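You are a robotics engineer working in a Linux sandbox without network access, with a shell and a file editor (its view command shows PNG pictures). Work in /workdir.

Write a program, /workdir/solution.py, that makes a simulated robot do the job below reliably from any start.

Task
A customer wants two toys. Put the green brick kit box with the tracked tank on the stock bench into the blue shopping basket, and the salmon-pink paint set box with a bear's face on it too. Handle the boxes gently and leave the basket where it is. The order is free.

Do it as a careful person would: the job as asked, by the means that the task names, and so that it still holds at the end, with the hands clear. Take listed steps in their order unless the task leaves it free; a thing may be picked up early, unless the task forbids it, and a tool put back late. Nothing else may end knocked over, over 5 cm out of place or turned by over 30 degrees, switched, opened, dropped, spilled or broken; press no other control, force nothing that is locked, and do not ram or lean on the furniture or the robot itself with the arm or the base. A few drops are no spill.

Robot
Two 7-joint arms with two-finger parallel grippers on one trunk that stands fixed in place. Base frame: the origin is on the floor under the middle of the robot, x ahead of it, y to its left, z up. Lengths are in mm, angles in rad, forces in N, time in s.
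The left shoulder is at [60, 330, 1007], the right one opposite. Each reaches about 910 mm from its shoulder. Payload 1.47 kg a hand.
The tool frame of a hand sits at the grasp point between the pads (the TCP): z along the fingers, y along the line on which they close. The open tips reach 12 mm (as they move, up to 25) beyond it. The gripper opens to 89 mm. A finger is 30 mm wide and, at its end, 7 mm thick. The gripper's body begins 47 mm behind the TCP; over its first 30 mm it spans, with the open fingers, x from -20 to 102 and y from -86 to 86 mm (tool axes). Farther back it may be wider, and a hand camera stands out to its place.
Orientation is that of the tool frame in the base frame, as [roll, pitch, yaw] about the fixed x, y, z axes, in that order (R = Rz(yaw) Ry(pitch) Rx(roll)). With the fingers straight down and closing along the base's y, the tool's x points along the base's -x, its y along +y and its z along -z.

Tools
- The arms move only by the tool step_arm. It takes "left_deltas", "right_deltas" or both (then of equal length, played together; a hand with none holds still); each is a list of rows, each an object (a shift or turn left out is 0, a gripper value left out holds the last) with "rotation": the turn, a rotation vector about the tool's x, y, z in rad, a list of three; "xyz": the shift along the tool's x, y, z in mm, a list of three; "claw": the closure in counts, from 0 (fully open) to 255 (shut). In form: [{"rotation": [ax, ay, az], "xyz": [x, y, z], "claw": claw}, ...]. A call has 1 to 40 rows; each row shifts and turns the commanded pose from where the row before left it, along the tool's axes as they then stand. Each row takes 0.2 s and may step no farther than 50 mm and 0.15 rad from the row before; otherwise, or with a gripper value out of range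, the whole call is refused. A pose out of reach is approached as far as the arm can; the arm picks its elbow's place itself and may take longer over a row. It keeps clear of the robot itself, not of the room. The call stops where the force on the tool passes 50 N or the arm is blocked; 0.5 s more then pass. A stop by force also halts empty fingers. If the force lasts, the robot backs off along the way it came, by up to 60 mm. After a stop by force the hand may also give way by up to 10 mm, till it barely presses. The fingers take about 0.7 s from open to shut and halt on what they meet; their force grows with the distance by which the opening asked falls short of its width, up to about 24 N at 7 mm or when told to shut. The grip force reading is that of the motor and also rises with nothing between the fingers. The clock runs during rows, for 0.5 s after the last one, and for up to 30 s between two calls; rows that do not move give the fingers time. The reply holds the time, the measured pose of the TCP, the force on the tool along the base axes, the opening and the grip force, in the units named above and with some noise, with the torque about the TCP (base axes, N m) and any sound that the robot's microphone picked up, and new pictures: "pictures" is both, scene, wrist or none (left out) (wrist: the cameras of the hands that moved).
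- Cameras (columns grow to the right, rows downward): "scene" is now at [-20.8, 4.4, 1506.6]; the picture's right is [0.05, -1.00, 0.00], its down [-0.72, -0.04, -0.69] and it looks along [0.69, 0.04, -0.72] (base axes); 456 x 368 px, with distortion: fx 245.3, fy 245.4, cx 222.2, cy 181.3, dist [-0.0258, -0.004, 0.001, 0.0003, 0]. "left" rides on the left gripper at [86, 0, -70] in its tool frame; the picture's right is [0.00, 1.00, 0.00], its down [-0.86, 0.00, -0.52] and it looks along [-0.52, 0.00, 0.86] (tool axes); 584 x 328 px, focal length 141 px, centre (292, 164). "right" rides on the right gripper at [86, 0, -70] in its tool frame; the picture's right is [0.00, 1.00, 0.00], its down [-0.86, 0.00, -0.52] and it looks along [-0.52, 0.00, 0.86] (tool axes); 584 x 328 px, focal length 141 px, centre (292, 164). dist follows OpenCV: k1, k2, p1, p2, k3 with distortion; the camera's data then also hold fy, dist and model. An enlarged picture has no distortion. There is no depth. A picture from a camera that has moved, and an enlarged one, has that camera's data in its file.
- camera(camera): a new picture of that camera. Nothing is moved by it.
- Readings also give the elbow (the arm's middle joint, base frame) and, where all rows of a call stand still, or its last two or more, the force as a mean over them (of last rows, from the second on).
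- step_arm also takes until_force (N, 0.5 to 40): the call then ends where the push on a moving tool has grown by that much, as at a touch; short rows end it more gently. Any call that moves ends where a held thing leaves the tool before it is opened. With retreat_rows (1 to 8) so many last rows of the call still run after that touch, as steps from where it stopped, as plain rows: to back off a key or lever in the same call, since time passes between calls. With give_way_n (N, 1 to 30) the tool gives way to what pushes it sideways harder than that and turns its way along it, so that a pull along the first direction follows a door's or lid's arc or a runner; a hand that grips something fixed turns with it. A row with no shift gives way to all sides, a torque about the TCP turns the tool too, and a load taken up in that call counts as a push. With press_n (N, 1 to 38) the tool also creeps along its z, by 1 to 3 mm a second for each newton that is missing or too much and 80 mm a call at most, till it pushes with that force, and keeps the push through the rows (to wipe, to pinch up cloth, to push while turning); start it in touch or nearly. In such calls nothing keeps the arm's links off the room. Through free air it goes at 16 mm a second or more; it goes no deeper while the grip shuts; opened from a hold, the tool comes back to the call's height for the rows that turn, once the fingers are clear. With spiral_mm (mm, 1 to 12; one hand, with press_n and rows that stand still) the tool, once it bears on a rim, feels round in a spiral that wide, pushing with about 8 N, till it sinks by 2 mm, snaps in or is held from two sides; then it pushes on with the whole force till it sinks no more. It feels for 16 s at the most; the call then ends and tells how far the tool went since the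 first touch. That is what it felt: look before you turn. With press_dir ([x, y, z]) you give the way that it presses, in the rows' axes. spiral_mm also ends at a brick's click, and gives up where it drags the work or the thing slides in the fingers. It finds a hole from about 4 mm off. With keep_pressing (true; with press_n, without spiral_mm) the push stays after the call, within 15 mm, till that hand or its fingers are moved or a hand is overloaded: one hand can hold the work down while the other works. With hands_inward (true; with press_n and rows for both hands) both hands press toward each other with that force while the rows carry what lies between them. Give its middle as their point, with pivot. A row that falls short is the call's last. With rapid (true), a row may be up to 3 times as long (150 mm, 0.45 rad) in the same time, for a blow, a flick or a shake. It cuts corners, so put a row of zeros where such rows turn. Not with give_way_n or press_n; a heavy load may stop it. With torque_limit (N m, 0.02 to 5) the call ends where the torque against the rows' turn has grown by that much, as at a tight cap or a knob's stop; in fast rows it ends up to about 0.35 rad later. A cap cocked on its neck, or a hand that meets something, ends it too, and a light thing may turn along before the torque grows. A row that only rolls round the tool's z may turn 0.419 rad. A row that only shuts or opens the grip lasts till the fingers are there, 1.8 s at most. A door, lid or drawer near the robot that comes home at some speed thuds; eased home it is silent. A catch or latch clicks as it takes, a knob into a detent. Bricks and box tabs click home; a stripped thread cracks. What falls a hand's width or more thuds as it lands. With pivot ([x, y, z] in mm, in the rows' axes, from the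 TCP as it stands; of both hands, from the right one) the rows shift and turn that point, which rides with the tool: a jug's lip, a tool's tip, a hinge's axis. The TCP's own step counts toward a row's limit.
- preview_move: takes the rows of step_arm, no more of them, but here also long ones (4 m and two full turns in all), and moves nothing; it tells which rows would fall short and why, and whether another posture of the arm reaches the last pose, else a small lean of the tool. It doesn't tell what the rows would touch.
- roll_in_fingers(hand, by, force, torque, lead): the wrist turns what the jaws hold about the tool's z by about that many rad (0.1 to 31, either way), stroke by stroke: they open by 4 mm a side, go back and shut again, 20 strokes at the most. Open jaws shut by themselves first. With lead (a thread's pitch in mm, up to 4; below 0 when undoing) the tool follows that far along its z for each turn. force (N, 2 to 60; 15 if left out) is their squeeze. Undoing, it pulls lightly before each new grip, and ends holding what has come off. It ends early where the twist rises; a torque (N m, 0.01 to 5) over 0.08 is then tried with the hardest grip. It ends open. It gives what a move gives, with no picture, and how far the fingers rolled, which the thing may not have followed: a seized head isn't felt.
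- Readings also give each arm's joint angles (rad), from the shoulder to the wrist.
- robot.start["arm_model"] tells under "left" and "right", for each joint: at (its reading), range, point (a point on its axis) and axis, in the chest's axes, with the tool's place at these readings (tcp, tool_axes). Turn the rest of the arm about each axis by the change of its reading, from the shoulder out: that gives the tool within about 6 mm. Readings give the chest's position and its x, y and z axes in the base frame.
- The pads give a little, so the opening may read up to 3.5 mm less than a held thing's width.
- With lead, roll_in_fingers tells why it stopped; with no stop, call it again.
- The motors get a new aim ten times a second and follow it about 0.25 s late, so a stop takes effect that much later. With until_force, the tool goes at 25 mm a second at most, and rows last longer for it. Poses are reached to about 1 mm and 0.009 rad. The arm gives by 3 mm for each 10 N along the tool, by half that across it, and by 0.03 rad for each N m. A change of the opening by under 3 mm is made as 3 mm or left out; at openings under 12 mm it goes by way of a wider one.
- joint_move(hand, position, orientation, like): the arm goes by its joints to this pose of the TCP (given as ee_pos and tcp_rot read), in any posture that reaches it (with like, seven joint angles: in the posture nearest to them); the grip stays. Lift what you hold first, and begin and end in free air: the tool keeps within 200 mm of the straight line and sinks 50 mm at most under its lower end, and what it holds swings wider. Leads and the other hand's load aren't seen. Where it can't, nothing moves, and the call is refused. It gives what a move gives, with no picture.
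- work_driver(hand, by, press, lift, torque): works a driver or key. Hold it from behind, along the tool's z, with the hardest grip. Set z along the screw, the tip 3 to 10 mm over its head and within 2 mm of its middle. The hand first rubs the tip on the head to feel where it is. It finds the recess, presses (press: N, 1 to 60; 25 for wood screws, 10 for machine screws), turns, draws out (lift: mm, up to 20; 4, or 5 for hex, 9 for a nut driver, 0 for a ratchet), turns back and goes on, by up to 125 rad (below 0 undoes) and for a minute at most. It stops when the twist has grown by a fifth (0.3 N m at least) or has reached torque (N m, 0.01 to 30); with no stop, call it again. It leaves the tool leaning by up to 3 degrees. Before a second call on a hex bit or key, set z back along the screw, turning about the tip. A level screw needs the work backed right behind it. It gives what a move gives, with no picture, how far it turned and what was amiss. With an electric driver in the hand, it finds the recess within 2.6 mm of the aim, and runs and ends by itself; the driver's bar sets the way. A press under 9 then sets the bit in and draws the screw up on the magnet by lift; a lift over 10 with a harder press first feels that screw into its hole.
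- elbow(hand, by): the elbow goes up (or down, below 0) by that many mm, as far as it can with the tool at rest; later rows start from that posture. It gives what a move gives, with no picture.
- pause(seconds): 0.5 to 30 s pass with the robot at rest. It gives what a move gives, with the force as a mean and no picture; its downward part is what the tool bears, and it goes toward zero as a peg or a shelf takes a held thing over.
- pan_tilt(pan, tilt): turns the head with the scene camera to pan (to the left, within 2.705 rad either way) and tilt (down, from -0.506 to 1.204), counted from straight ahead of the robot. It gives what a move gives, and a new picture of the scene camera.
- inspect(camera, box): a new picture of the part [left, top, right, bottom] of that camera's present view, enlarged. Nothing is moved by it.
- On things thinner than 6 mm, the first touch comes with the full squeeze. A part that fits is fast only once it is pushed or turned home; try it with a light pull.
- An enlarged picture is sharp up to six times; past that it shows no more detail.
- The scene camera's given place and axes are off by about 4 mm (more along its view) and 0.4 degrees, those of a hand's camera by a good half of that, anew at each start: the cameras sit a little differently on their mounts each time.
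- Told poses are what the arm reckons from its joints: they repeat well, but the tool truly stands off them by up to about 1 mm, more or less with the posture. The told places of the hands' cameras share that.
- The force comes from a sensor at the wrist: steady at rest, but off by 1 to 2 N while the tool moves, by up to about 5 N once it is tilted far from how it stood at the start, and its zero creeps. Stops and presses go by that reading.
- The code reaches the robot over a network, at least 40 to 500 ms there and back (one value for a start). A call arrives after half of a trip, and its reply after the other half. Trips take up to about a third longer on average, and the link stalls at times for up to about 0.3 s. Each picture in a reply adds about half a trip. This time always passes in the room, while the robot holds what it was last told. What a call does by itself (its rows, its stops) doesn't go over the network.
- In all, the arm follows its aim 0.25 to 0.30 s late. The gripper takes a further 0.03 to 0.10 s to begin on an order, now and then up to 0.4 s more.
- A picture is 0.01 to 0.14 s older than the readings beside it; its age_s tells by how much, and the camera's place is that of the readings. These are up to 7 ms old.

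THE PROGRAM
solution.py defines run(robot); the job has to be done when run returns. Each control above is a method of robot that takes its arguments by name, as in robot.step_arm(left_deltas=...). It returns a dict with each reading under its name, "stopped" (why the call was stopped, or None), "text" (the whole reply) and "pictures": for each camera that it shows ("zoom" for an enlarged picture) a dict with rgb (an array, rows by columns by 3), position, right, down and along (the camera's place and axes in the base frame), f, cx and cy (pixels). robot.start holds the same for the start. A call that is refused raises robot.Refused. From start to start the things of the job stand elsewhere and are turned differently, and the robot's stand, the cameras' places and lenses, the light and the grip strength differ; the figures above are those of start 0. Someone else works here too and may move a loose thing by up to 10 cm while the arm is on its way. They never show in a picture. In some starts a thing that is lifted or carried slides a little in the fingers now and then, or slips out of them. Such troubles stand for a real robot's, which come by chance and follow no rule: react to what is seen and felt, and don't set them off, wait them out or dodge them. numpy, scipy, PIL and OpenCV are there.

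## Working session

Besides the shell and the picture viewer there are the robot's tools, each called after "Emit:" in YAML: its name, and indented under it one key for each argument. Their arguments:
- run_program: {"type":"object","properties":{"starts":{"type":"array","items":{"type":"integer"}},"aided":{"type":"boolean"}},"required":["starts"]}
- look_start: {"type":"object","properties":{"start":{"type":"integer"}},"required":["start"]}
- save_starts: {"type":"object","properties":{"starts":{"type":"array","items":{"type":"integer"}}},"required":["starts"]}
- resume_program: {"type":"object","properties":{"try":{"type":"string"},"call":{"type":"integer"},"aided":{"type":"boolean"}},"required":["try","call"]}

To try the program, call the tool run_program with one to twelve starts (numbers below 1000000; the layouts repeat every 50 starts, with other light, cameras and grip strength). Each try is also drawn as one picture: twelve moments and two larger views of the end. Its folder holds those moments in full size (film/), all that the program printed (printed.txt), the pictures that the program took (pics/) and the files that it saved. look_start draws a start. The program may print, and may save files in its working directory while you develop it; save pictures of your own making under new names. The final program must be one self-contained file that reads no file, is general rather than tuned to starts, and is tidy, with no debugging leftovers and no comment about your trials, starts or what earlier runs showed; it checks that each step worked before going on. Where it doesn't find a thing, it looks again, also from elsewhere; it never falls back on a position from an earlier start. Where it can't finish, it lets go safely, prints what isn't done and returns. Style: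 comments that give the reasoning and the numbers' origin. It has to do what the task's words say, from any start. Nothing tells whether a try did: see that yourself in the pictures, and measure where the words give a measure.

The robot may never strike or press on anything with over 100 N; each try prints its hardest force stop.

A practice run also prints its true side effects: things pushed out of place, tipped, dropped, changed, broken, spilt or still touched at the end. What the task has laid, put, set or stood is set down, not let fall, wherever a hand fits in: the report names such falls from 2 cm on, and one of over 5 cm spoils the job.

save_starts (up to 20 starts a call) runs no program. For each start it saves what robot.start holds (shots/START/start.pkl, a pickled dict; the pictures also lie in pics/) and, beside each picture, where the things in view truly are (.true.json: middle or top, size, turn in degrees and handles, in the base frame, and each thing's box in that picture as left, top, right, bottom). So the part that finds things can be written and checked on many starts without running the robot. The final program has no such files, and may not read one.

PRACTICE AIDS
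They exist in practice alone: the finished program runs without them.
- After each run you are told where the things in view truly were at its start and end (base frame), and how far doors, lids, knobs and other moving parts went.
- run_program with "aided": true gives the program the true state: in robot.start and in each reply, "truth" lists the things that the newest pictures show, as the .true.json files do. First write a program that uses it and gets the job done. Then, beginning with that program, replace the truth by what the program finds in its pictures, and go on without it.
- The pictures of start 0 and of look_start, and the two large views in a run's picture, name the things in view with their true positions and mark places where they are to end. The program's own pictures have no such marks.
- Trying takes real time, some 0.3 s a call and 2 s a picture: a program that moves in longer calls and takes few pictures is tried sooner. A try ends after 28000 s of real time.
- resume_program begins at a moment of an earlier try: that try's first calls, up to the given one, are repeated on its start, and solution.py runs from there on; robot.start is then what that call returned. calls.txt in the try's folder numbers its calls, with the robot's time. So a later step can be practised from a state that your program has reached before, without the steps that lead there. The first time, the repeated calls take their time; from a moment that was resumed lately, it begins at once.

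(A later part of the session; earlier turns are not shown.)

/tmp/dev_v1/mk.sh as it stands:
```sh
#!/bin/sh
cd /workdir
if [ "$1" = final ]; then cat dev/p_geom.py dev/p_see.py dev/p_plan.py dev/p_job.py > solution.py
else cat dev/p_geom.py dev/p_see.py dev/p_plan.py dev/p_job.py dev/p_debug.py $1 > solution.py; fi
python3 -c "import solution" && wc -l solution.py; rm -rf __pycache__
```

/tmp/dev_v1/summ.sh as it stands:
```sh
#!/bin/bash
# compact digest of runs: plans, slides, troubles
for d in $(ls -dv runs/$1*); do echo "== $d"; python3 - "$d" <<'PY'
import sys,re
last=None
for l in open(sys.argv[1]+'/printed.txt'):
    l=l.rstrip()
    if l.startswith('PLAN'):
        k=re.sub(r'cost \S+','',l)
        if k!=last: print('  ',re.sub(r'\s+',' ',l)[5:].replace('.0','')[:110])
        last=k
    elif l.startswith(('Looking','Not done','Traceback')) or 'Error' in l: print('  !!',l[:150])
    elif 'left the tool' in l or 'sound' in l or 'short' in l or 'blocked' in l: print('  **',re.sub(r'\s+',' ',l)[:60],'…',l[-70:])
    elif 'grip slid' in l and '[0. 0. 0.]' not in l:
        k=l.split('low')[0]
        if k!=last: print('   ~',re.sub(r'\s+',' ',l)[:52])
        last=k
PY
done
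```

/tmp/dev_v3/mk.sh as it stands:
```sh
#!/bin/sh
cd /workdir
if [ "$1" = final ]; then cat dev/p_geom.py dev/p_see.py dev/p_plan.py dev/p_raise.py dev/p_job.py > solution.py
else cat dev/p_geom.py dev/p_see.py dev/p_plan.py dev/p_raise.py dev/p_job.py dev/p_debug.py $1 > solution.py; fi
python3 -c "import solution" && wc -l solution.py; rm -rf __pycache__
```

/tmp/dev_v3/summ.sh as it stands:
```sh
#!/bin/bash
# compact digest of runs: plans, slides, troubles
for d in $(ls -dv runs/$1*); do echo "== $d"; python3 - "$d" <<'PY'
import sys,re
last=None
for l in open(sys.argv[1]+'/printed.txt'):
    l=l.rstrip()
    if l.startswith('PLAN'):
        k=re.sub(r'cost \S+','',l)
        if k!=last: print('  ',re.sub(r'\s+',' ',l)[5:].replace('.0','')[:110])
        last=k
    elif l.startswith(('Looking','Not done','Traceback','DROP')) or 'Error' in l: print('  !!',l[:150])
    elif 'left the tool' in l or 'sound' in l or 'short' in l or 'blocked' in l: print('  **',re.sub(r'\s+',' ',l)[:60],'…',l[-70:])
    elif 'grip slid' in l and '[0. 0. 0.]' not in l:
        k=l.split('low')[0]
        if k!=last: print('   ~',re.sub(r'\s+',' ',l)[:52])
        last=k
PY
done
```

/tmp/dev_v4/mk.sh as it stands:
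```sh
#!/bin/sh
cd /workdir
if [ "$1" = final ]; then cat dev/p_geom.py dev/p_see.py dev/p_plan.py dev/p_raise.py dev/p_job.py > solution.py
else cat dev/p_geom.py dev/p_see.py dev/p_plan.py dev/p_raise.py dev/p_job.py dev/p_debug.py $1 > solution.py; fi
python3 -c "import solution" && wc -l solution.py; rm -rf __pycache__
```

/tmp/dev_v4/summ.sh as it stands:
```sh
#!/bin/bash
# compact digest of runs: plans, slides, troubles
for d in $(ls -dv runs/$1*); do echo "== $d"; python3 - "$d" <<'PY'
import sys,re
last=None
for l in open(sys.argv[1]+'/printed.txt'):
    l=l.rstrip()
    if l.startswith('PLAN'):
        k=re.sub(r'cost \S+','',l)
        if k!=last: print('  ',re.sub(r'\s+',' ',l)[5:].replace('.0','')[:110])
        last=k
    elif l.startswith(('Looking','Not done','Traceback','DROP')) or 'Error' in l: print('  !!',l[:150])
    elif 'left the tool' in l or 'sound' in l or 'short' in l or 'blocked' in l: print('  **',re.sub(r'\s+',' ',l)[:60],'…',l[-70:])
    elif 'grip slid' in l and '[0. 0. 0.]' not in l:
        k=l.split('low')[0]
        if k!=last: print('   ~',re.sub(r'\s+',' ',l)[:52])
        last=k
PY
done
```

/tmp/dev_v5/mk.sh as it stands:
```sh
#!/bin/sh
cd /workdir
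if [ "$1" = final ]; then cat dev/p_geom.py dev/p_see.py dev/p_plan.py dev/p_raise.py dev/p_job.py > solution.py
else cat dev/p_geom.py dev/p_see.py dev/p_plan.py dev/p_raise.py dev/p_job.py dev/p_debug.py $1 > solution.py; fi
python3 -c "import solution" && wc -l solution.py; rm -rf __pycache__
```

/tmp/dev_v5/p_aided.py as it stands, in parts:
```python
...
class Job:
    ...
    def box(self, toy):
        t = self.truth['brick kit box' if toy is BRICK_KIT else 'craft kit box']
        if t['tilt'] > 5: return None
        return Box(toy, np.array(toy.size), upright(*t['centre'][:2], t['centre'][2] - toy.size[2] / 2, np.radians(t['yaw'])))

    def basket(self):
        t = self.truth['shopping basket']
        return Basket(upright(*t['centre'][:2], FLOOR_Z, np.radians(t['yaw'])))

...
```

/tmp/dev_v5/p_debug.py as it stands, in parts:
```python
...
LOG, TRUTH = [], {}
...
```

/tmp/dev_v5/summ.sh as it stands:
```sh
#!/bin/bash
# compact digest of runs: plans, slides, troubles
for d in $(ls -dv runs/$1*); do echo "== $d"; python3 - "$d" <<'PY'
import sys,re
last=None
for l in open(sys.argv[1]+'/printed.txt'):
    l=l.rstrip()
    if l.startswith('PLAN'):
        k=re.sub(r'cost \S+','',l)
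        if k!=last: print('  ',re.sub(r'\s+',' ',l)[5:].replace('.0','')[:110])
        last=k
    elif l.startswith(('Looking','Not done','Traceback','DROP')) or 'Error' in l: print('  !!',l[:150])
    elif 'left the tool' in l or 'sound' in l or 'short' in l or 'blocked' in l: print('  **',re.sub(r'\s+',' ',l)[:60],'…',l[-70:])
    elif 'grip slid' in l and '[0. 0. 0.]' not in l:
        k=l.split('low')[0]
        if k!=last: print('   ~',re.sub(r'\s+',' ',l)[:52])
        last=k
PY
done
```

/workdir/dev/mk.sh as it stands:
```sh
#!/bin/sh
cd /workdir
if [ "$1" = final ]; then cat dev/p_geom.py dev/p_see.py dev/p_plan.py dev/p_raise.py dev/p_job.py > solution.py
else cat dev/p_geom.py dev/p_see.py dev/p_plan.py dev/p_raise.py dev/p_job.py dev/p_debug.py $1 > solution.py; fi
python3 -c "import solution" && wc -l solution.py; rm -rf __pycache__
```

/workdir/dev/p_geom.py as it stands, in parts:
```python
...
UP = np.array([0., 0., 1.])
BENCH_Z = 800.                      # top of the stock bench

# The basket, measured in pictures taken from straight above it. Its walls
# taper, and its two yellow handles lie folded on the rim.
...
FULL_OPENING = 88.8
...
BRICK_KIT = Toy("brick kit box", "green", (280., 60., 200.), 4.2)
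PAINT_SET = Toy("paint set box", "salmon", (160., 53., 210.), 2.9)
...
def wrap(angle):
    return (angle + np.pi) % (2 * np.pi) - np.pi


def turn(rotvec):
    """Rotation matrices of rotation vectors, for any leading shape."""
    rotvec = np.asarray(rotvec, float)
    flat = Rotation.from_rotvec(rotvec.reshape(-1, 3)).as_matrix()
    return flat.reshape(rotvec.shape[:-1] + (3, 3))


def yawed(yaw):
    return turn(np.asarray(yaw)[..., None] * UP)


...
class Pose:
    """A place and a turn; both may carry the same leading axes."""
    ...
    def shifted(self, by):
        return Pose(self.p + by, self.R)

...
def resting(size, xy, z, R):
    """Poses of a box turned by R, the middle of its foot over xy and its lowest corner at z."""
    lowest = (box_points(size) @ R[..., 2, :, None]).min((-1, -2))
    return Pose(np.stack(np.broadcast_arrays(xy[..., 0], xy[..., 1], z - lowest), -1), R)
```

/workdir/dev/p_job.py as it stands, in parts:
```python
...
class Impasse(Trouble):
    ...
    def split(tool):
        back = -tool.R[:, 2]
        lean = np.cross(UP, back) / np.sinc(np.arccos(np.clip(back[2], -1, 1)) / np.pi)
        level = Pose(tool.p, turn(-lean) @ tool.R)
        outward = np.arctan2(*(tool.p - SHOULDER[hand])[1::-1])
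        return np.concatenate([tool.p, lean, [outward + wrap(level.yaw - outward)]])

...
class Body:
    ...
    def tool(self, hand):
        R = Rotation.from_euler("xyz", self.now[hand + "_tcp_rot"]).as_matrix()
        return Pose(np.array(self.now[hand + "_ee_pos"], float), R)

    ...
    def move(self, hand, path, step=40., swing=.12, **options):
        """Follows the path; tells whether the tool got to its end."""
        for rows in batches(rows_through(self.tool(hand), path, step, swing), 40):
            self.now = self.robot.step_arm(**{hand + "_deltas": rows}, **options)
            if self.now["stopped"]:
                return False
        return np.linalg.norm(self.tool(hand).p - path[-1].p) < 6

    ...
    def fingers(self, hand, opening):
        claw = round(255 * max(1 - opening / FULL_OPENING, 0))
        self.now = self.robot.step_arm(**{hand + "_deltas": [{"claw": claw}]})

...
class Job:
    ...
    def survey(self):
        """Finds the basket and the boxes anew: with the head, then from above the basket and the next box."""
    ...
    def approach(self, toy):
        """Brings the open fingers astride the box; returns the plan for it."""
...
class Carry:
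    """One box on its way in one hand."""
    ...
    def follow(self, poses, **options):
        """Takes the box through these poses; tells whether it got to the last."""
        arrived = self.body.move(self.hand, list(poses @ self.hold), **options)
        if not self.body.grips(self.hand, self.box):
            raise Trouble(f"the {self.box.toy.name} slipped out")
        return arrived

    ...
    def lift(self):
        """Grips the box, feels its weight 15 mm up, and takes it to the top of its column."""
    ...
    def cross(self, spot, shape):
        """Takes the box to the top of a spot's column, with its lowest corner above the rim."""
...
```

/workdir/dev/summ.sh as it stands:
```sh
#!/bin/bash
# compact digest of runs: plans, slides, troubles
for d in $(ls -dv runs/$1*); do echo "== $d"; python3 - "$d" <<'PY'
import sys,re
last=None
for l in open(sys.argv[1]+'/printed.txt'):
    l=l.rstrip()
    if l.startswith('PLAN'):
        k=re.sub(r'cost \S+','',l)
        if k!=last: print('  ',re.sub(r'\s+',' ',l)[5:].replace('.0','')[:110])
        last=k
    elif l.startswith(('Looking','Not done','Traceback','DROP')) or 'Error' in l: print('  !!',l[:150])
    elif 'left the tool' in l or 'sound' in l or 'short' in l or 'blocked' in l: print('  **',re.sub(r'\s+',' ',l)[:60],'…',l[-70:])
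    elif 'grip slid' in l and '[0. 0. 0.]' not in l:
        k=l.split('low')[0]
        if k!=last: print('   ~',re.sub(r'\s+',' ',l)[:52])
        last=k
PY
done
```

View /workdir/runs/044_start33/film.png

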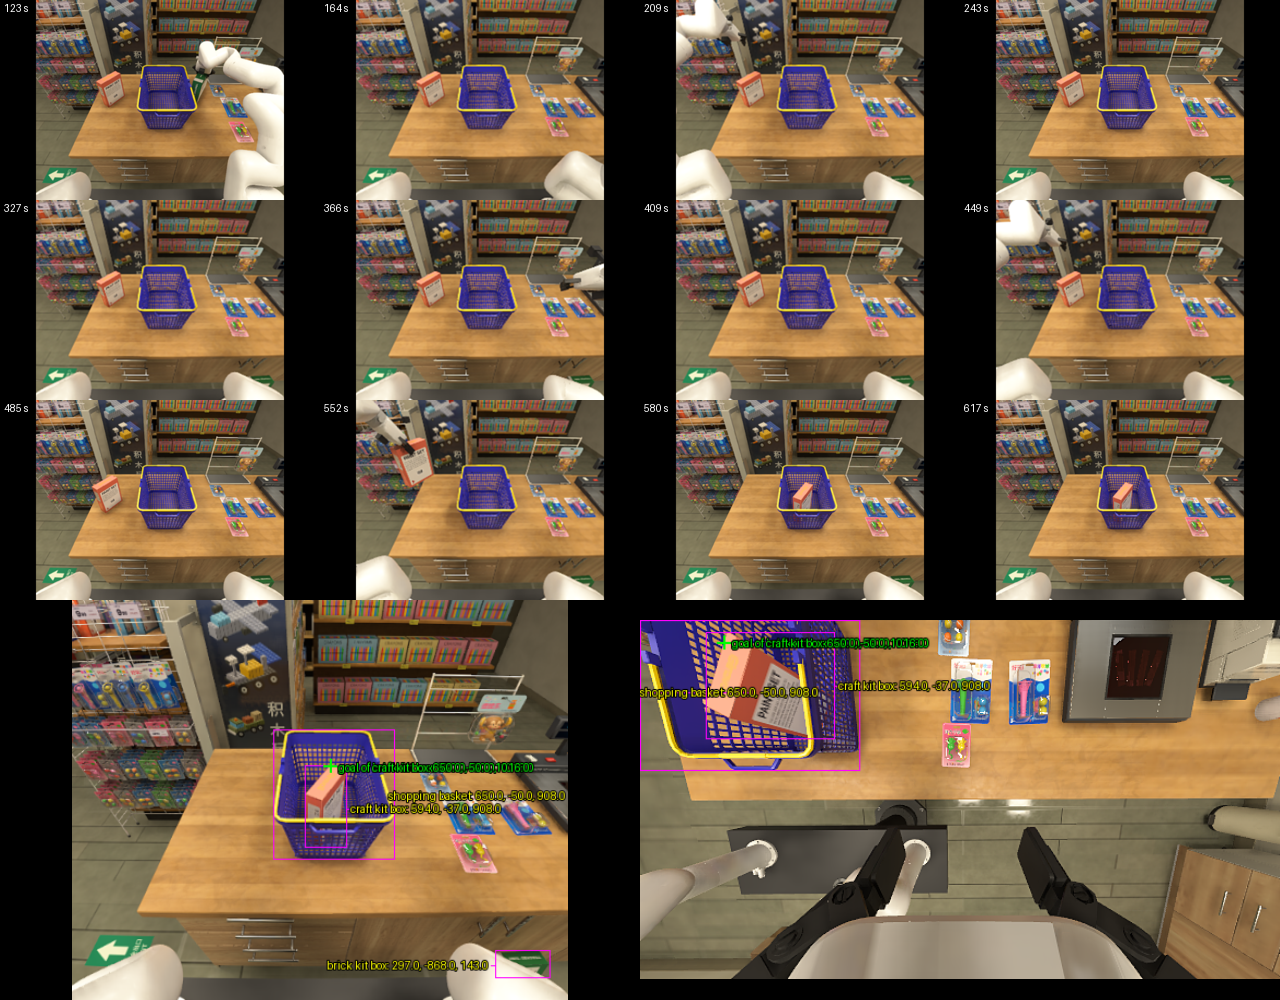

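Emit:
resume_program:
  try: "042_start33"
  call: 43
  aided: true

```text
start 33: the program ran to its end; ended at 583 s after 89 calls; force stops 0; side effects: kit tank on the floor; kit tank was dropped, not set down; brick kit box was let fall 86 cm into its place; picture: runs/045_start33/film.png
truly, at the start (base frame, mm): brick kit box middle [824.0, -322.0, 900.0], turned 149.0 degrees; shopping basket middle [650.0, -50.0, 908.0], turned 0.0 degrees; craft kit box middle [736.0, 321.0, 905.0], turned 143.0 degrees; left basket handle middle [484.0, -50.0, 1021.0], turned to -0.0 degrees (shut 0.0, open 97.0); sticky hand toy middle [455.0, -520.0, 814.0], turned -90.0 degrees
truly, at the end (base frame, mm): brick kit box middle [-60.0, -552.0, 30.0], turned -53.0 degrees; shopping basket middle [650.0, -50.0, 908.0], turned 0.0 degrees; craft kit box middle [593.0, -36.0, 908.0], turned 150.0 degrees
truly, parts that move: left basket handle turns from 0 (shut) to 97 (open) degrees: -0 at the start, -0 to -0 on the way, -0 at the end; right basket handle turns from 0 (shut) to 97 (open) degrees: -0 at the start, -0 to -0 on the way, -0 at the end; top bench drawer unit drawer slides from 0 (shut) to 475 (open) mm: 0 at the start, 0 to 0 on the way, 0 at the end
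```

```bash
cd /workdir && head -45 runs/043_start33/calls.txt | tr '\n' ';'; head -4 runs/043_start33/printed.txt | cut -c1-200; head -3 runs/045_start33/printed.txt | cut -c1-200
```

```text
1 3.1 s joint_move;2 7.3 s joint_move;3 8.4 s pan_tilt;4 13.5 s step_arm;5 13.5 s camera;6 26.6 s step_arm;7 26.7 s camera;8 45.4 s step_arm;9 45.5 s camera;10 46.8 s step_arm;11 47.8 s step_arm;12 51.0 s step_arm;13 51.1 s camera;14 53.0 s step_arm;15 53.0 s camera;16 54.5 s step_arm;17 56.2 s step_arm;18 57.6 s step_arm;19 58.4 s step_arm;20 59.9 s step_arm;21 64.2 s step_arm;22 65.3 s joint_move;23 66.4 s pan_tilt;24 71.4 s step_arm;25 71.4 s camera;26 86.3 s step_arm;27 86.4 s camera;28 103.9 s step_arm;29 104.0 s camera;30 113.9 s step_arm;31 113.9 s camera;32 115.2 s step_arm;33 116.2 s step_arm;34 119.4 s step_arm;35 119.5 s camera;36 121.3 s step_arm;37 121.4 s camera;38 122.9 s step_arm;39 126.5 s step_arm;40 128.8 s joint_move;41 129.9 s pan_tilt;42 131.9 s step_arm;43 136.3 s step_arm;44 136.4 s camera;45 146.9 s step_arm;  1  128.8 r park<park_both<survey<w    [329, -520, 1270] F [-0.1, -0.3, -0.2] w 0.0 17.4 el [-44, -279, 1281] q7 -0.6 
        truth [('brick', [677.0, -268.0, 830.0], 179.0, 90), ('shopp', [650.0, -44.0, 908.0], -1.0, 0), ('craft', [736.0, 321.0, 905.0], 143.0, 0)]
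        handles 607/905 [638.3 -43.6 803. ] yaw -0.7 tilt 0
  3  131.9 r fingers<travel<look_from_a [330, -520, 1270] F [0.1, -0.2, -0.2] w 88.7 0.2 el [-43, -280, 1282] q7 -0.6 
  1  138.0 r park<park_both<survey<w    [330, -520, 1270] F [0.2, -0.1, -0.3] w 88.7 0.1 el [-41, -277, 1282] q7 -0.7 
        truth [('brick', [-60.0, -552.0, 30.0], -53.0, 90), ('shopp', [650.0, -50.0, 908.0], 0.0, 0), ('craft', [736.0, 321.0, 905.0], 143.0, 0)]
        handles 587/858 [638.7 -50.1 803. ] yaw -0.1 tilt 0
```

```bash
cd /workdir && cat > dev/x_lay.py <<'E'

# practice only: lay a box flat against the basket's side, then run the job
_job_run = _run
def _run(robot):
    job = Job(robot); body = job.body
    job.survey()
    toy = BRICK_KIT if int(round(TRUTH['brick kit box']['centre'][0])) not in _PAINT else PAINT_SET
    side = -1 if toy is BRICK_KIT else 1
    k = job.basket.pose; yaw = wrap(2 * k.yaw) / 2
    for _ in range(5):
        try:
            plan = job.approach(toy); pick = plan.pick; hand = pick.hand
            c = Carry(body, pick, replace(job.boxes[toy], pose=pick.pose), job.basket)
            c.lift()
            R = yawed(yaw); foot = np.append(k.p[:2], BENCH_Z) + R @ [10, side * 250, 0]
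            spot = Pose(foot, R)
            c.cross(spot, 0)
            c.follow(spot.shifted(12 * UP)[None], step=25.)
            a = np.linspace(0, .9, 7)[1:]
            Rs = R @ turn(np.outer(a, [-side, 0, 0]))
            c.follow(resting(c.box.size, foot + np.outer(a / .9, R @ [0, -side * 88, 0]), BENCH_Z + 6, Rs), step=20., swing=.08)
            body.fingers(hand, FULL_OPENING)
            t = body.tool(hand); up = t.R[:, 1] * 0 + Rs[-1][:, 2]
            body.move(hand, [t.shifted(60 * up), t.shifted(60 * up + 120 * UP)])
            break
        except Trouble as t:
            print('Looking again (staging)', t); job.survey()
    print('DROP staged')
    robot.start = dict(body.now, pictures=robot.start['pictures'])
    _job_run(robot)
_PAINT = {788, 560}
E
dev/mk.sh dev/x_lay.py
```

```text
1387 solution.py
```

Emit:
run_program:
  starts: [83,89,71,70]
  aided: true

```text
start 83: the program ran to its end; ended at 481 s after 135 calls; force stops 0; side effects: none; picture: runs/046_start83/film.png
truly, at the start (base frame, mm): brick kit box middle [824.0, -322.0, 900.0], turned 149.0 degrees; shopping basket middle [650.0, -50.0, 908.0], turned 0.0 degrees; craft kit box middle [736.0, 321.0, 905.0], turned 143.0 degrees; left basket handle middle [484.0, -50.0, 1021.0], turned to -0.0 degrees (shut 0.0, open 97.0); sticky hand toy middle [455.0, -520.0, 814.0], turned -90.0 degrees
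truly, at the end (base frame, mm): brick kit box middle [643.0, -87.0, 903.0], turned -180.0 degrees; shopping basket middle [650.0, -50.0, 908.0], turned 0.0 degrees; craft kit box middle [590.0, 1.0, 908.0], turned 179.0 degrees
truly, parts that move: left basket handle turns from 0 (shut) to 97 (open) degrees: -0 at the start, -0 to -0 on the way, -0 at the end; right basket handle turns from 0 (shut) to 97 (open) degrees: -0 at the start, -0 to -0 on the way, -0 at the end; left bench cupboard door turns from 0 (shut) to 108 (open) degrees: 0 at the start, 0 to 0 on the way, 0 at the end; top bench drawer unit drawer slides from 0 (shut) to 475 (open) mm: 0 at the start, 0 to 0 on the way, 0 at the end

start 89: the program ran to its end; ended at 618 s after 148 calls; force stops 0; side effects: none; picture: runs/046_start89/film.png
truly, at the start (base frame, mm): brick kit box middle [469.0, -261.0, 900.0], turned -177.0 degrees; shopping basket middle [650.0, 0.0, 908.0], turned 0.0 degrees; craft kit box middle [508.0, 235.0, 905.0], turned -156.0 degrees; left basket handle middle [484.0, 0.0, 1021.0], turned to -0.0 degrees (shut 0.0, open 97.0)
truly, at the end (base frame, mm): brick kit box middle [651.0, -39.0, 903.0], turned -173.0 degrees; shopping basket middle [650.0, 0.0, 908.0], turned 0.0 degrees; craft kit box middle [631.0, 25.0, 908.0], turned -177.0 degrees
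truly, parts that move: left basket handle turns from 0 (shut) to 97 (open) degrees: -0 at the start, -0 to -0 on the way, -0 at the end; right basket handle turns from 0 (shut) to 97 (open) degrees: -0 at the start, -0 to -0 on the way, -0 at the end; left bench cupboard door turns from 0 (shut) to 108 (open) degrees: 0 at the start, 0 to 0 on the way, 0 at the end; top bench drawer unit drawer slides from 0 (shut) to 475 (open) mm: 0 at the start, 0 to 0 on the way, 0 at the end; second bench drawer unit drawer slides from 0 (shut) to 475 (open) mm: 0 at the start, 0 to 0 on the way, 0 at the end

start 71: the program ran to its end; ended at 433 s after 120 calls; force stops 0; side effects: none; picture: runs/046_start71/film.png
truly, at the start (base frame, mm): brick kit box middle [788.0, -295.0, 900.0], turned 161.0 degrees; shopping basket middle [650.0, -50.0, 908.0], turned 0.0 degrees; craft kit box middle [551.0, 190.0, 905.0], turned 154.0 degrees; left basket handle middle [484.0, -50.0, 1021.0], turned to -0.0 degrees (shut 0.0, open 97.0)
truly, at the end (base frame, mm): brick kit box middle [648.0, -79.0, 903.0], turned -172.0 degrees; shopping basket middle [650.0, -50.0, 908.0], turned 0.0 degrees; craft kit box middle [590.0, 2.0, 908.0], turned -180.0 degrees
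truly, parts that move: left basket handle turns from 0 (shut) to 97 (open) degrees: -0 at the start, -0 to -0 on the way, -0 at the end; right basket handle turns from 0 (shut) to 97 (open) degrees: -0 at the start, -0 to -0 on the way, -0 at the end; top bench drawer unit drawer slides from 0 (shut) to 475 (open) mm: 0 at the start, 0 to 0 on the way, 0 at the end; second bench drawer unit drawer slides from 0 (shut) to 475 (open) mm: 0 at the start, 0 to 0 on the way, 0 at the end

start 70: the program ran to its end; ended at 860 s after 205 calls; force stops 0; side effects: none; picture: runs/046_start70/film.png
truly, at the start (base frame, mm): brick kit box middle [560.0, -403.0, 900.0], turned 17.0 degrees; shopping basket middle [577.0, -52.0, 908.0], turned -1.0 degrees; craft kit box middle [555.0, 304.0, 905.0], turned -138.0 degrees; left basket handle middle [411.0, -51.0, 1021.0], turned to -0.0 degrees (shut 0.0, open 97.0)
truly, at the end (base frame, mm): brick kit box middle [603.0, -538.0, 867.0], turned 7.0 degrees; shopping basket middle [579.0, -58.0, 908.0], turned -2.0 degrees; craft kit box middle [673.0, 157.0, 932.0], turned -167.0 degrees
truly, parts that move: left basket handle turns from 0 (shut) to 97 (open) degrees: -0 at the start, -0 to -0 on the way, -0 at the end; right basket handle turns from 0 (shut) to 97 (open) degrees: -0 at the start, -0 to -0 on the way, -0 at the end; top bench drawer unit drawer slides from 0 (shut) to 475 (open) mm: 0 at the start, 0 to 0 on the way, 0 at the end
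```

```bash
cd /workdir && dev/summ.sh 046 | cut -c1-150 | grep -v "~"; grep -h -E "SURVEY" runs/046_start70/printed.txt | cut -c1-170 | uniq | head -12
```

```text
== runs/046_start70
   salmon left cost 0.7/4.3 tilt 28 [ -0. 0. 191.] askew 0 [[0, 0, 0], [0, 0, 0]] [-59. 65.] -0
  **  20 87.8 l lift<_run [553, 303, 1094] F [-0.1, 0.1, 0.3] w 0 … e held thing left the tool; the commanded pose is now the measured one
  !! Looking again (staging) the paint set box slipped out
   salmon left cost 0.7/4.2 tilt 28 [ -0. 0. 191.] askew 0 [[0, 0, 0], [0, 0, 0]] [-59. 65.] 0
  **  45 181.0 l cross<_run [591, 197, 1257] F [-0.5, 0.1, 0.0] w … e held thing left the tool; the commanded pose is now the measured one
  !! Looking again (staging) the paint set box slipped out
   salmon left cost 535.2/537.7 tilt 28 [ -0. 0. 211.] askew 0 [[3, 10, 0], [0, 0, 0]] [-59. 65.] 0
   salmon left cost 534.4/535.2 tilt 28 [ -0. 0. 201.] askew 0 [[3, 10, 0], [0, 0, 0]] [-59. 52.] 0
  !! Looking again (staging) the fingers met something on their way down
   salmon left cost 546/546.5 tilt 28 [-14. 0. 201.] askew -0.2 [[3, 10, 0], [0, 0, 0]] [-59. 52.] 0
   salmon left cost 28.5/28.9 tilt 46 [ -0. 0. 212.] askew -0.4 [[0, 0, 50], [0, 0, 0]] [15. 52.] 0
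   salmon left cost 533.2/534 tilt 28 [ -0. 0. 201.] askew 0 [[3, 10, 0], [0, 0, 0]] [-59. 52.] 0
  !! Looking again (staging) the paint set box doesn't stay in one place
   salmon left cost 545.8/546.3 tilt 28 [-14. 0. 201.] askew -0.2 [[3, 10, 0], [0, 0, 0]] [-59. 52.] 0
   salmon left cost 539.7/540.4 tilt 28 [ -0. 0. 201.] askew -0.2 [[3, 10, 0], [0, 0, 0]] [-59. 52.] 0
   salmon left cost 534.3/535 tilt 28 [ -0. 0. 201.] askew 0 [[3, 10, 0], [0, 0, 0]] [-59. 52.] 0
  !! Looking again (staging) the fingers met something on their way down
  !! DROP staged
   green right cost 0.6/0.6 tilt 28 [ -0. 0. 181.] askew 0 [[0, 0, 0], [0, 0, 0]] [0. 0.] 22
  ** 128 548.1 r lift<advance [559, -404, 1093] F [1.2, -0.6, -0. … e held thing left the tool; the commanded pose is now the measured one
  !! Looking again: the brick kit box slipped out
  ** 148 614.0 r lift<advance [560, -404, 1246] F [1.0, -0.8, 0.2 … e held thing left the tool; the commanded pose is now the measured one
  !! Looking again: the brick kit box slipped out
  !! Looking again: the brick kit box rests on something that a push would drag along
  !! Looking again: the brick kit box rests on something that a push would drag along
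  !! Looking again: the brick kit box rests on something that a push would drag along
   salmon left cost 1056.4/1056.9 tilt 28 [-14. 0. 201.] askew 0 [[6, 10, 0], [0, 0, 0]] [-59. 52.] -0
  !! Looking again: the fingers met something on their way down
  !! Looking again: the paint set box rests on something that a push would drag along
  !! Looking again: the paint set box rests on something that a push would drag along
  !! Looking again: the paint set box rests on something that a push would drag along
  !! Not done: the brick kit box is not in the basket.
  !! Not done: the paint set box is not in the basket.
== runs/046_start71
   salmon left cost 1.1/3.5 tilt 28 [-14. 0. 191.] askew 0 [[0, 0, 50], [0, 0, 50]] [-59. 52.] -0
  !! DROP staged
   green right cost 6.7/7.4 tilt 28 [ -0. 0. 191.] askew 0 [[0, 0, 150], [0, 0, 50]] [ 0. -28.] 8
   push [655.1 230.2 826.5] yaw -0.1 tilt 0 h53 edge 298 now inf push 12.5 (array([772.6, 213.3, 848.7]), array([
   push [364.4 235.4 826.5] yaw 21.9 tilt 0 h53 edge 304 now 5.1 push 11.3 (array([394.6, 93.4, 853.4]), array([3
   salmon left cost 0.7/4.5 tilt 28 [-14. 0. 191.] askew 0 [[0, 0, 0], [0, 0, 50]] [-59. 52.] -0
== runs/046_start83
   green right cost 3/3.1 tilt 38 [ -0. 0. 187.] askew 0 [[0, 0, 150], [0, 0, 0]] [ 5. -28.] 7
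  !! DROP staged
   push [ 653.5 -326. 830. ] yaw -2.2 tilt 0 h60 edge 296 now inf push 11.1 (array([ 830.8, -347.8, 860.4]), arra
  !! Looking again: the fallen box doesn't slide
   push [ 612.3 -324.5 830. ] yaw -3.7 tilt 0 h60 edge 296 now inf push 11.2 (array([ 789. , -351. , 860.4]), arr
   push [ 393.6 -290.7 830. ] yaw -12.2 tilt 0 h60 edge 300 now 0 push 5.3 (array([ 564.6, -327.7, 850. ]), array
   green right cost 3.7/4.1 tilt 28 [-50. 0. 181.] askew 0 [[0, 0, 0], [0, 0, 0]] [ -6. -37.] 0
   salmon left cost 1.3/3.7 tilt 28 [-14. 0. 191.] askew 0 [[0, 0, 100], [0, 0, 50]] [-59. 52.] 0
== runs/046_start89
   green right cost 0.6/2.4 tilt 28 [ -0. 0. 181.] askew 0 [[0, 0, 0], [0, 0, 50]] [ 5. -37.] 7
  !! DROP staged
   push [ 666.6 -280. 830. ] yaw -0.8 tilt 0 h60 edge 299 now inf push 10.3 (array([ 843.9, -282.4, 865.1]), arra
  !! Looking again: the fallen box doesn't slide
   push [ 636.2 -279.4 830. ] yaw -0.9 tilt 0 h60 edge 299 now inf push 9.6 (array([ 814.2, -282. , 860.4]), arra
  !! Looking again: the fallen box doesn't slide
   push [ 566.6 -280.5 830. ] yaw -0.1 tilt 0 h60 edge 300 now inf push 8 (array([ 744.1, -295.8, 855.7]), array(
   push [ 390.2 -268.2 830. ] yaw -7.2 tilt 0 h60 edge 302 now 0.1 push 5.3 (array([ 565.7, -275.2, 850. ]), arra
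   green right cost 0.7/2.4 tilt 28 [ -0. 0. 181.] askew 0 [[0, 0, 0], [0, 0, 50]] [ 5. -37.] 7
   salmon left cost 2.6/5.9 tilt 0 [ -0. 0. 189.] askew 0 [[0, 0, 50], [0, 20, 0]] [-59. 52.] -0
  ** 141 574.0 l set_down<advance [558, 66, 1147] F [-0.1, -0.5,  … e held thing left the tool; the commanded pose is now the measured one
  !! Looking again: the paint set box slipped out
SURVEY basket [578.6 -52.8 803. ] yaw -0.7 tilt 0 | green [ 560.1 -404.6  900. ] yaw 16.5 tilt 0 h200 | salmon [558.3 304.8 905. ] yaw 41.1 tilt 0 h210
SURVEY basket [578.3 -52.9 803. ] yaw -0.7 tilt 0 | green [ 559.5 -404.4  900. ] yaw 16.4 tilt 0 h200 | salmon [564.2 306.1 905. ] yaw 38.2 tilt 0 h210
SURVEY basket [580.8 -57.6 803. ] yaw -2.1 tilt 0 | green [ 559.4 -404.7  900. ] yaw 16.0 tilt 0 h200 | salmon [691.4 145.4 905. ] yaw 0.2 tilt 0 h210
SURVEY basket [580.8 -57.5 803. ] yaw -2.1 tilt 0 | green [ 559.9 -404.2  900. ] yaw 16.6 tilt 0 h200 | salmon [692.2 141.2 905. ] yaw -4.1 tilt 0 h210
SURVEY basket [580.8 -57.6 803. ] yaw -2.1 tilt 0 | green [ 559.1 -404.6  900. ] yaw 16.6 tilt 0 h200 | salmon [693.5 141.9 905. ] yaw -3.5 tilt 0 h210
SURVEY basket [580.6 -57.8 803. ] yaw -2.2 tilt 0 | green [ 559.9 -404.7  900. ] yaw 16.8 tilt 0 h200 | salmon [701.5 164.5 880. ] yaw -0.9 tilt 0 h160
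SURVEY basket [580.6 -57.7 803. ] yaw -2.1 tilt 0 | green [ 559.2 -403.7  900. ] yaw 16.4 tilt 0 h200 | salmon [660.2 140.4 905. ] yaw -1.3 tilt 0 h210
SURVEY basket [580.7 -57.8 803. ] yaw -2.2 tilt 0 | green [ 560.  -404.6  900. ] yaw 14.9 tilt 0 h200 | salmon [660.2 137.2 905. ] yaw -1.0 tilt 0 h210
SURVEY basket [580.5 -57.8 803. ] yaw -2.1 tilt 0 | green [ 596.  -530.5  882.3] yaw 6.4 tilt 55 h200 | salmon [656.6 139.6 905. ] yaw -1.3 tilt 0 h210
SURVEY basket [580.9 -57.8 803. ] yaw -2.2 tilt 0 | green [ 596.3 -530.2  883.8] yaw 6.8 tilt 53 h200 | salmon [665.2 138.1 905. ] yaw -3.5 tilt 0 h210
SURVEY basket [580.7 -57.8 803. ] yaw -2.1 tilt 0 | green [ 595.8 -531.   882.1] yaw 6.1 tilt 55 h200 | salmon [670.6 140.5 905. ] yaw -4.8 tilt 0 h210
SURVEY basket [578.9 -53.8 803. ] yaw -2.2 tilt 0 | green [ 601.2 -543.2  864.3] yaw 6.6 tilt 69 h200 | salmon [693.8 142.6 905. ] yaw -0.8 tilt 0 h210
```

View /workdir/runs/046_start70/film.png

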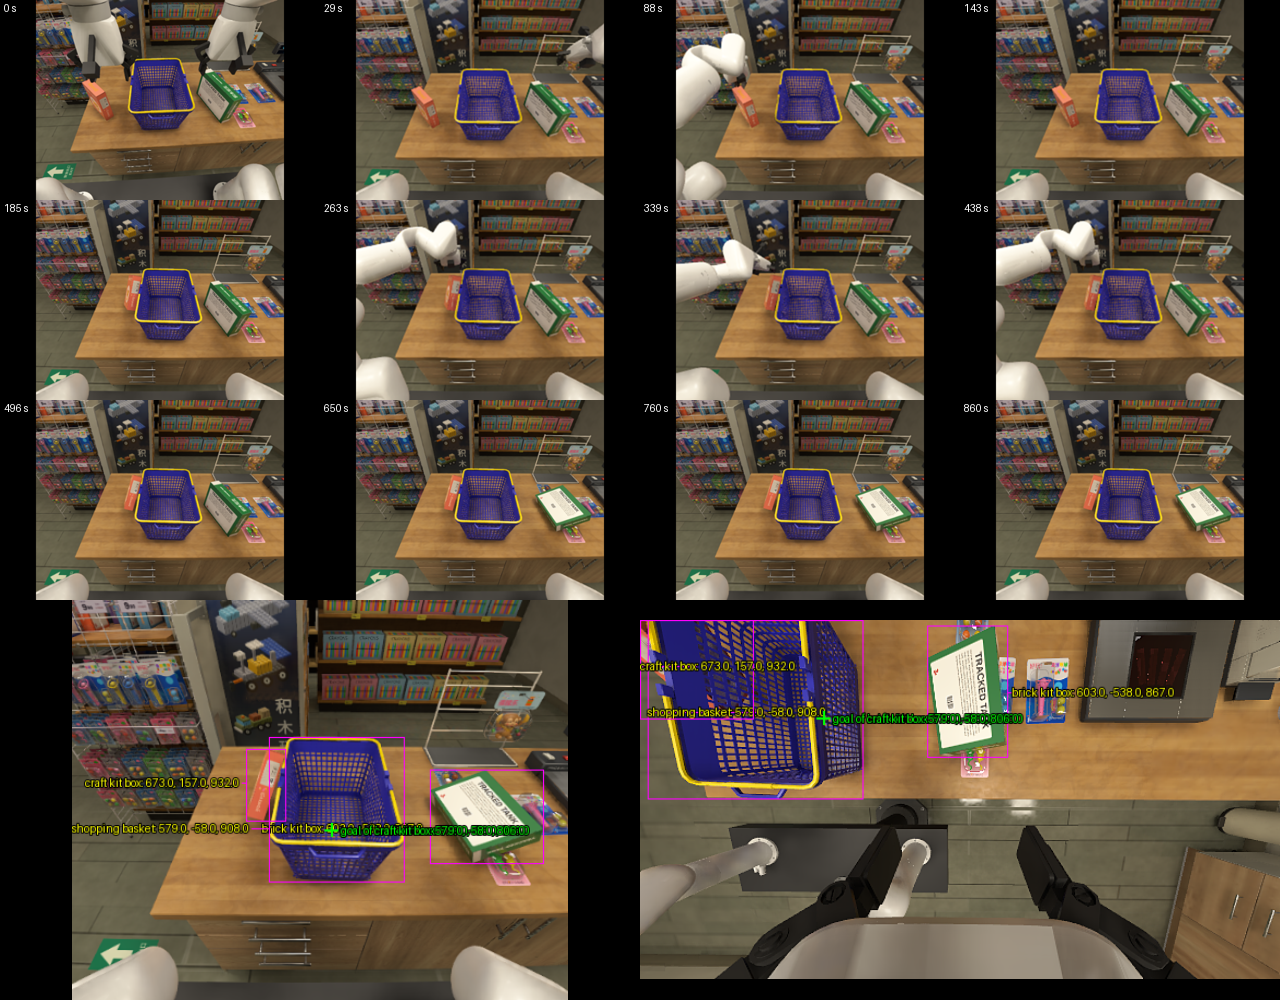

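```bash
cd /workdir && python3 - <<'E'
import glob,re
rows=[]
for f in sorted(glob.glob('runs/0*/printed.txt')):
    n=f.split('/')[1]
    if int(n[:3])<8 or int(n[:3]) in (44,45): continue
    L=open(f).read().split('\n'); plan=''; z0=None
    for i,l in enumerate(L):
        if l.startswith('PLAN') and 'push' not in l: plan=l
        m=re.match(r'\s*\d+\s+([\d.]+) [lr] (\S+)\s+\[(-?\d+), (-?\d+), (-?\d+)\]',l)
        if m and m[2].startswith('fingers<lift'): z0=int(m[5]); t0=float(m[1])
        if m and 'left the tool' in l and plan and z0:
            key='brick' if 'green' in plan else 'craft'
            t=next((re.search(r"\('%s', \[(.*?)\], (.*?), (\d+)\)"%key,x) for x in L[i+1:i+30] if 'truth' in x and key in x),None)
            p=re.search(r'tilt (\S+) \[(.*?)\].*?(\[\[.*?\])',plan)
            rows.append((int(m[5])-z0,n,key,m[2][:8],'tilt',p[1],p[2].split()[0],p[3].replace('.0',''),'->',t and (t[1].split(',')[2],t[3])))
for r in sorted(rows): print(*r)
E
```

```text
80 012_start102 brick lift<_ru tilt 28.0 -0. [[0, 0, 100] -> None
82 012_start114 craft lift<_ru tilt 15.0 -14. [[0, 0, 50] -> None
83 033_start160 craft lift<adv tilt 28.0 -0. [[0, 0, 150] -> (' 905.0', '0')
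84 009_start59 craft lift tilt 38.0 -14. [[0, 0] -> (' 905.0', '0')
84 033_start211 brick lift<adv tilt 28.0 -0. [[0, 0, 0] -> (' 900.0', '0')
84 034_start264 craft lift<adv tilt 15.0 -14. [[0, 0, 50] -> (' 905.0', '0')
85 031_start154 brick lift<adv tilt 38.0 -25. [[0, 0, 0] -> (' 900.0', '0')
85 034_start264 craft lift<adv tilt 15.0 -14. [[0, 0, 0] -> (' 905.0', '0')
89 009_start50 craft lift tilt 38.0 -14. [[0, 0] -> (' 905.0', '0')
89 009_start61 craft lift tilt 28.0 -0. [[0, 0] -> (' 905.0', '0')
89 033_start214 craft lift<adv tilt 15.0 -14. [[0, 0, 50] -> (' 905.0', '0')
89 040_start257 craft lift<adv tilt 28.0 -43. [[0, 0, 0] -> (' 905.0', '0')
90 031_start164 brick lift<adv tilt 46.0 -25. [[0, 0, 0] -> (' 900.0', '0')
93 009_start59 brick lift tilt 38.0 -25. [[0, 10] -> (' 900.0', '0')
93 009_start59 craft lift tilt 38.0 -0. [[0, 0] -> (' 905.0', '0')
93 031_start153 brick lift<adv tilt 38.0 -25. [[0, 0, 0] -> (' 900.0', '0')
94 034_start209 craft lift<adv tilt 28.0 -14. [[0, 0, 0] -> (' 905.0', '0')
94 034_start257 craft lift<adv tilt 38.0 -14. [[0, 0, 0] -> (' 905.0', '0')
94 034_start264 craft lift<adv tilt 15.0 -14. [[0, 0, 50] -> (' 905.0', '0')
96 031_start154 brick lift<adv tilt 38.0 -25. [[0, 0, 0] -> (' 900.0', '0')
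97 009_start59 brick lift tilt 38.0 -25. [[0, 10] -> (' 900.0', '0')
97 031_start156 brick lift<adv tilt 38.0 -0. [[0, 0, 0] -> (' 900.0', '0')
98 033_start214 craft lift<adv tilt 15.0 -14. [[0, 0, 0] -> (' 905.0', '0')
102 046_start70 craft lift<_ru tilt 28.0 -0. [[0, 0, 0] -> (' 905.0', '0')
103 013_start100 brick lift<_ru tilt 38.0 -0. [[0, 0, 0] -> (' 830.0', '90')
109 013_start116 brick lift<_ru tilt 28.0 -0. [[0, 0, 0] -> (' 900.0', '0')
110 032_start152 craft lift<adv tilt 28.0 -43. [[0, 0, 0] -> (' 905.0', '180')
112 046_start70 brick lift<adv tilt 28.0 -0. [[0, 0, 0] -> (' 900.0', '0')
116 013_start106 brick lift<_ru tilt 38.0 -0. [[0, 0, 0] -> (' 900.0', '0')
133 031_start157 brick lift<adv tilt 53.0 -50. [[0, 0, 50] -> (' 900.0', '0')
140 009_start54 brick lift tilt 38.0 -25. [[0, 0] -> (' 900.0', '0')
142 034_start264 craft lift<adv tilt 15.0 -14. [[0, 0, 0] -> (' 905.0', '0')
143 034_start253 craft lift<adv tilt 28.0 -0. [[0, 0, 0] -> (' 80.0', '90')
144 031_start156 craft set_down tilt 38.0 -0. [[0, 0, 150] -> (' 908.0', '0')
154 009_start61 craft lift tilt 28.0 -0. [[0, 0] -> (' 905.0', '0')
156 009_start52 brick lift tilt 38.0 -25. [[0, 0] -> (' 900.0', '0')
156 031_start164 brick lift<adv tilt 46.0 -25. [[0, 0, 0] -> (' 900.0', '0')
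158 046_start89 craft set_down tilt 0.0 -0. [[0, 0, 50] -> (' 908.0', '0')
163 031_start158 craft set_down tilt 28.0 -14. [[0, 0, 0] -> (' 908.0', '0')
174 031_start164 brick lift<adv tilt 46.0 -25. [[0, 0, 0] -> (' 900.0', '0')
178 033_start211 brick lift<adv tilt 28.0 -0. [[0, 0, 0] -> (' 900.0', '0')
180 032_start160 brick set_down tilt 28.0 -0. [[0, 0, 50] -> (' 900.0', '0')
180 032_start160 brick set_down tilt 38.0 -0. [[0, 0, 50] -> (' 900.0', '0')
202 032_start152 craft lift<adv tilt 28.0 -0. [[0, 0, 100] -> (' 826.0', '90')
212 009_start61 craft lift tilt 28.0 -0. [[0, 0] -> (' 905.0', '0')
252 034_start257 brick lift<adv tilt 53.0 -50. [[0, 0, 0] -> (' 845.0', '90')
253 009_start61 craft cross<pu tilt 28.0 -0. [[0, 0] -> (' 908.0', '0')
264 013_start116 brick lift<_ru tilt 28.0 -0. [[0, 0, 0] -> (' 900.0', '0')
264 046_start70 brick lift<adv tilt 28.0 -0. [[0, 0, 0] -> (' 867.0', '69')
265 032_start152 craft cross<ad tilt 28.0 -0. [[0, 0, 0] -> (' 905.0', '180')
265 046_start70 craft cross<_r tilt 28.0 -0. [[0, 0, 0] -> (' 933.0', '38')
266 013_start116 brick lift<_ru tilt 28.0 -0. [[0, 0, 0] -> (' 900.0', '0')
266 023_start101 craft cross<ad tilt 15.0 -29. [[0, 0, 0] -> (' 826.0', '90')
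267 031_start158 brick cross<ad tilt 28.0 -0. [[0, 0, 0] -> (' 900.0', '0')
269 009_start57 craft cross tilt 28.0 -43. [[0, 0] -> (' 826.0', '90')
270 015_start115 craft cross tilt 38.0 -0. [[0, 0, 0] -> None
273 031_start157 brick cross<ad tilt 53.0 -50. [[0, 0, 0] -> (' 900.0', '0')
273 034_start207 brick cross<ad tilt 53.0 -50. [[0, 0, 0] -> (' 900.0', '0')
```

```bash
cd /workdir && grep -h " push<" runs/046_start8[39]/printed.txt runs/046_start71/printed.txt | cut -c1-150; grep -h "truth" runs/046_start89/printed.txt | cut -c15-130 | uniq | sed -n 1,14p
```

```text
 37  137.5 r push<stand_up<advance      [831, -347, 860] F [0.2, -0.1, -0.2] w 88.9 0.1 el [309, -380, 1162] q7 0.4 
 38  140.8 r push<stand_up<advance      [774, -351, 862] F [0.8, 0.0, 0.2] w 88.9 0.0 el [275, -379, 1207] q7 0.5 stopped in row 2 (right hand): the f
 39  149.5 r push<stand_up<advance      [774, -350, 1062] F [0.4, -0.2, -0.4] w 88.9 0.1 el [221, -372, 1254] q7 0.2 
 52  206.5 r push<stand_up<advance      [789, -352, 861] F [0.1, -0.3, -0.1] w 88.9 0.1 el [284, -382, 1196] q7 0.5 
 53  216.8 r push<stand_up<advance      [548, -344, 861] F [3.3, -1.2, 4.4] w 88.9 0.1 el [133, -332, 1296] q7 1.5 
 54  225.4 r push<stand_up<advance      [548, -343, 1060] F [-0.1, -0.4, -0.5] w 88.9 0.0 el [8, -380, 1296] q7 0.6 
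 39  153.2 r push<stand_up<advance      [844, -283, 865] F [0.7, 0.0, 0.6] w 88.8 0.0 el [317, -336, 1156] q7 1.0 
 40  156.3 r push<stand_up<advance      [791, -281, 868] F [0.5, 0.2, 0.7] w 88.8 0.1 el [292, -282, 1188] q7 1.2 stopped in row 2 (right hand): the f
 41  165.0 r push<stand_up<advance      [790, -282, 1067] F [0.4, 0.1, 0.5] w 88.8 0.1 el [219, -357, 1257] q7 0.6 
 54  240.3 r push<stand_up<advance      [814, -282, 861] F [0.3, -0.3, 0.4] w 88.8 0.0 el [304, -365, 1173] q7 0.6 
 55  244.9 r push<stand_up<advance      [726, -282, 863] F [0.3, 0.2, 0.1] w 88.8 0.2 el [250, -357, 1234] q7 0.7 stopped in row 4 (right hand): the f
 56  253.6 r push<stand_up<advance      [725, -282, 1062] F [0.4, 0.1, 0.6] w 88.8 0.1 el [181, -353, 1278] q7 0.3 
 69  326.4 r push<stand_up<advance      [744, -295, 856] F [-0.1, 0.5, 0.1] w 88.8 0.1 el [276, -374, 1207] q7 0.3 
 70  335.1 r push<stand_up<advance      [544, -304, 856] F [2.7, 0.0, 2.2] w 88.8 0.0 el [129, -335, 1297] q7 0.5 
 71  343.8 r push<stand_up<advance      [543, -304, 1056] F [0.2, 0.4, 0.1] w 88.8 0.0 el [39, -295, 1302] q7 0.1 
 65  229.2 l push<stand_up<advance      [773, 213, 849] F [0.0, 0.0, 0.1] w 88.9 0.1 el [309, 350, 1168] q7 0.5 
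 66  243.3 l push<stand_up<advance      [450, 285, 848] F [1.6, 0.8, 2.3] w 88.9 0.2 el [49, 300, 1303] q7 0.8 
 67  252.9 l push<stand_up<advance      [451, 284, 1046] F [-0.1, 0.6, 0.0] w 88.9 0.0 el [-49, 295, 1282] q7 0.5 
[('brick', [469.0, -261.0, 900.0], -177.0, 0), ('shopp', [650.0, 0.0, 908.0], 0.0, 0), ('craft', [508.0, 235.0, 905.
[('brick', [471.0, -260.0, 1165.0], -177.0, 1), ('shopp', [650.0, 0.0, 908.0], 0.0, 0), ('craft', [508.0, 235.0, 905
[('brick', [666.0, -249.0, 1164.0], 180.0, 1), ('shopp', [650.0, 0.0, 908.0], 0.0, 0), ('craft', [508.0, 235.0, 905.
[('brick', [663.0, -279.0, 830.0], 179.0, 90), ('shopp', [650.0, 0.0, 908.0], 0.0, 0), ('craft', [508.0, 235.0, 905.
[('brick', [633.0, -279.0, 830.0], 179.0, 90), ('shopp', [650.0, 0.0, 908.0], 0.0, 0), ('craft', [508.0, 235.0, 905.
[('brick', [565.0, -278.0, 830.0], 179.0, 90), ('shopp', [650.0, 0.0, 908.0], 0.0, 0), ('craft', [508.0, 235.0, 905.
[('brick', [389.0, -264.0, 830.0], 172.0, 90), ('shopp', [650.0, 0.0, 908.0], 0.0, 0), ('craft', [508.0, 235.0, 905.
[('brick', [457.0, -267.0, 900.0], 173.0, 0), ('shopp', [650.0, 0.0, 908.0], 0.0, 0), ('craft', [508.0, 235.0, 905.0
[('brick', [457.0, -267.0, 1158.0], 172.0, 1), ('shopp', [650.0, 0.0, 908.0], 0.0, 0), ('craft', [508.0, 235.0, 905.
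[('brick', [609.0, -59.0, 1153.0], -173.0, 2), ('shopp', [650.0, 0.0, 908.0], 0.0, 0), ('craft', [508.0, 235.0, 905.
[('brick', [651.0, -39.0, 903.0], -173.0, 0), ('shopp', [650.0, 0.0, 908.0], 0.0, 0), ('craft', [508.0, 235.0, 905.0
[('brick', [651.0, -39.0, 903.0], -173.0, 0), ('shopp', [650.0, 0.0, 908.0], 0.0, 0), ('craft', [508.0, 234.0, 905.0
[('brick', [651.0, -39.0, 903.0], -173.0, 0), ('shopp', [650.0, 0.0, 908.0], 0.0, 0), ('craft', [460.0, 244.0, 1164.
[('brick', [651.0, -39.0, 903.0], -173.0, 0), ('shopp', [650.0, 0.0, 908.0], 0.0, 0), ('craft', [564.0, 66.0, 1192.0
```

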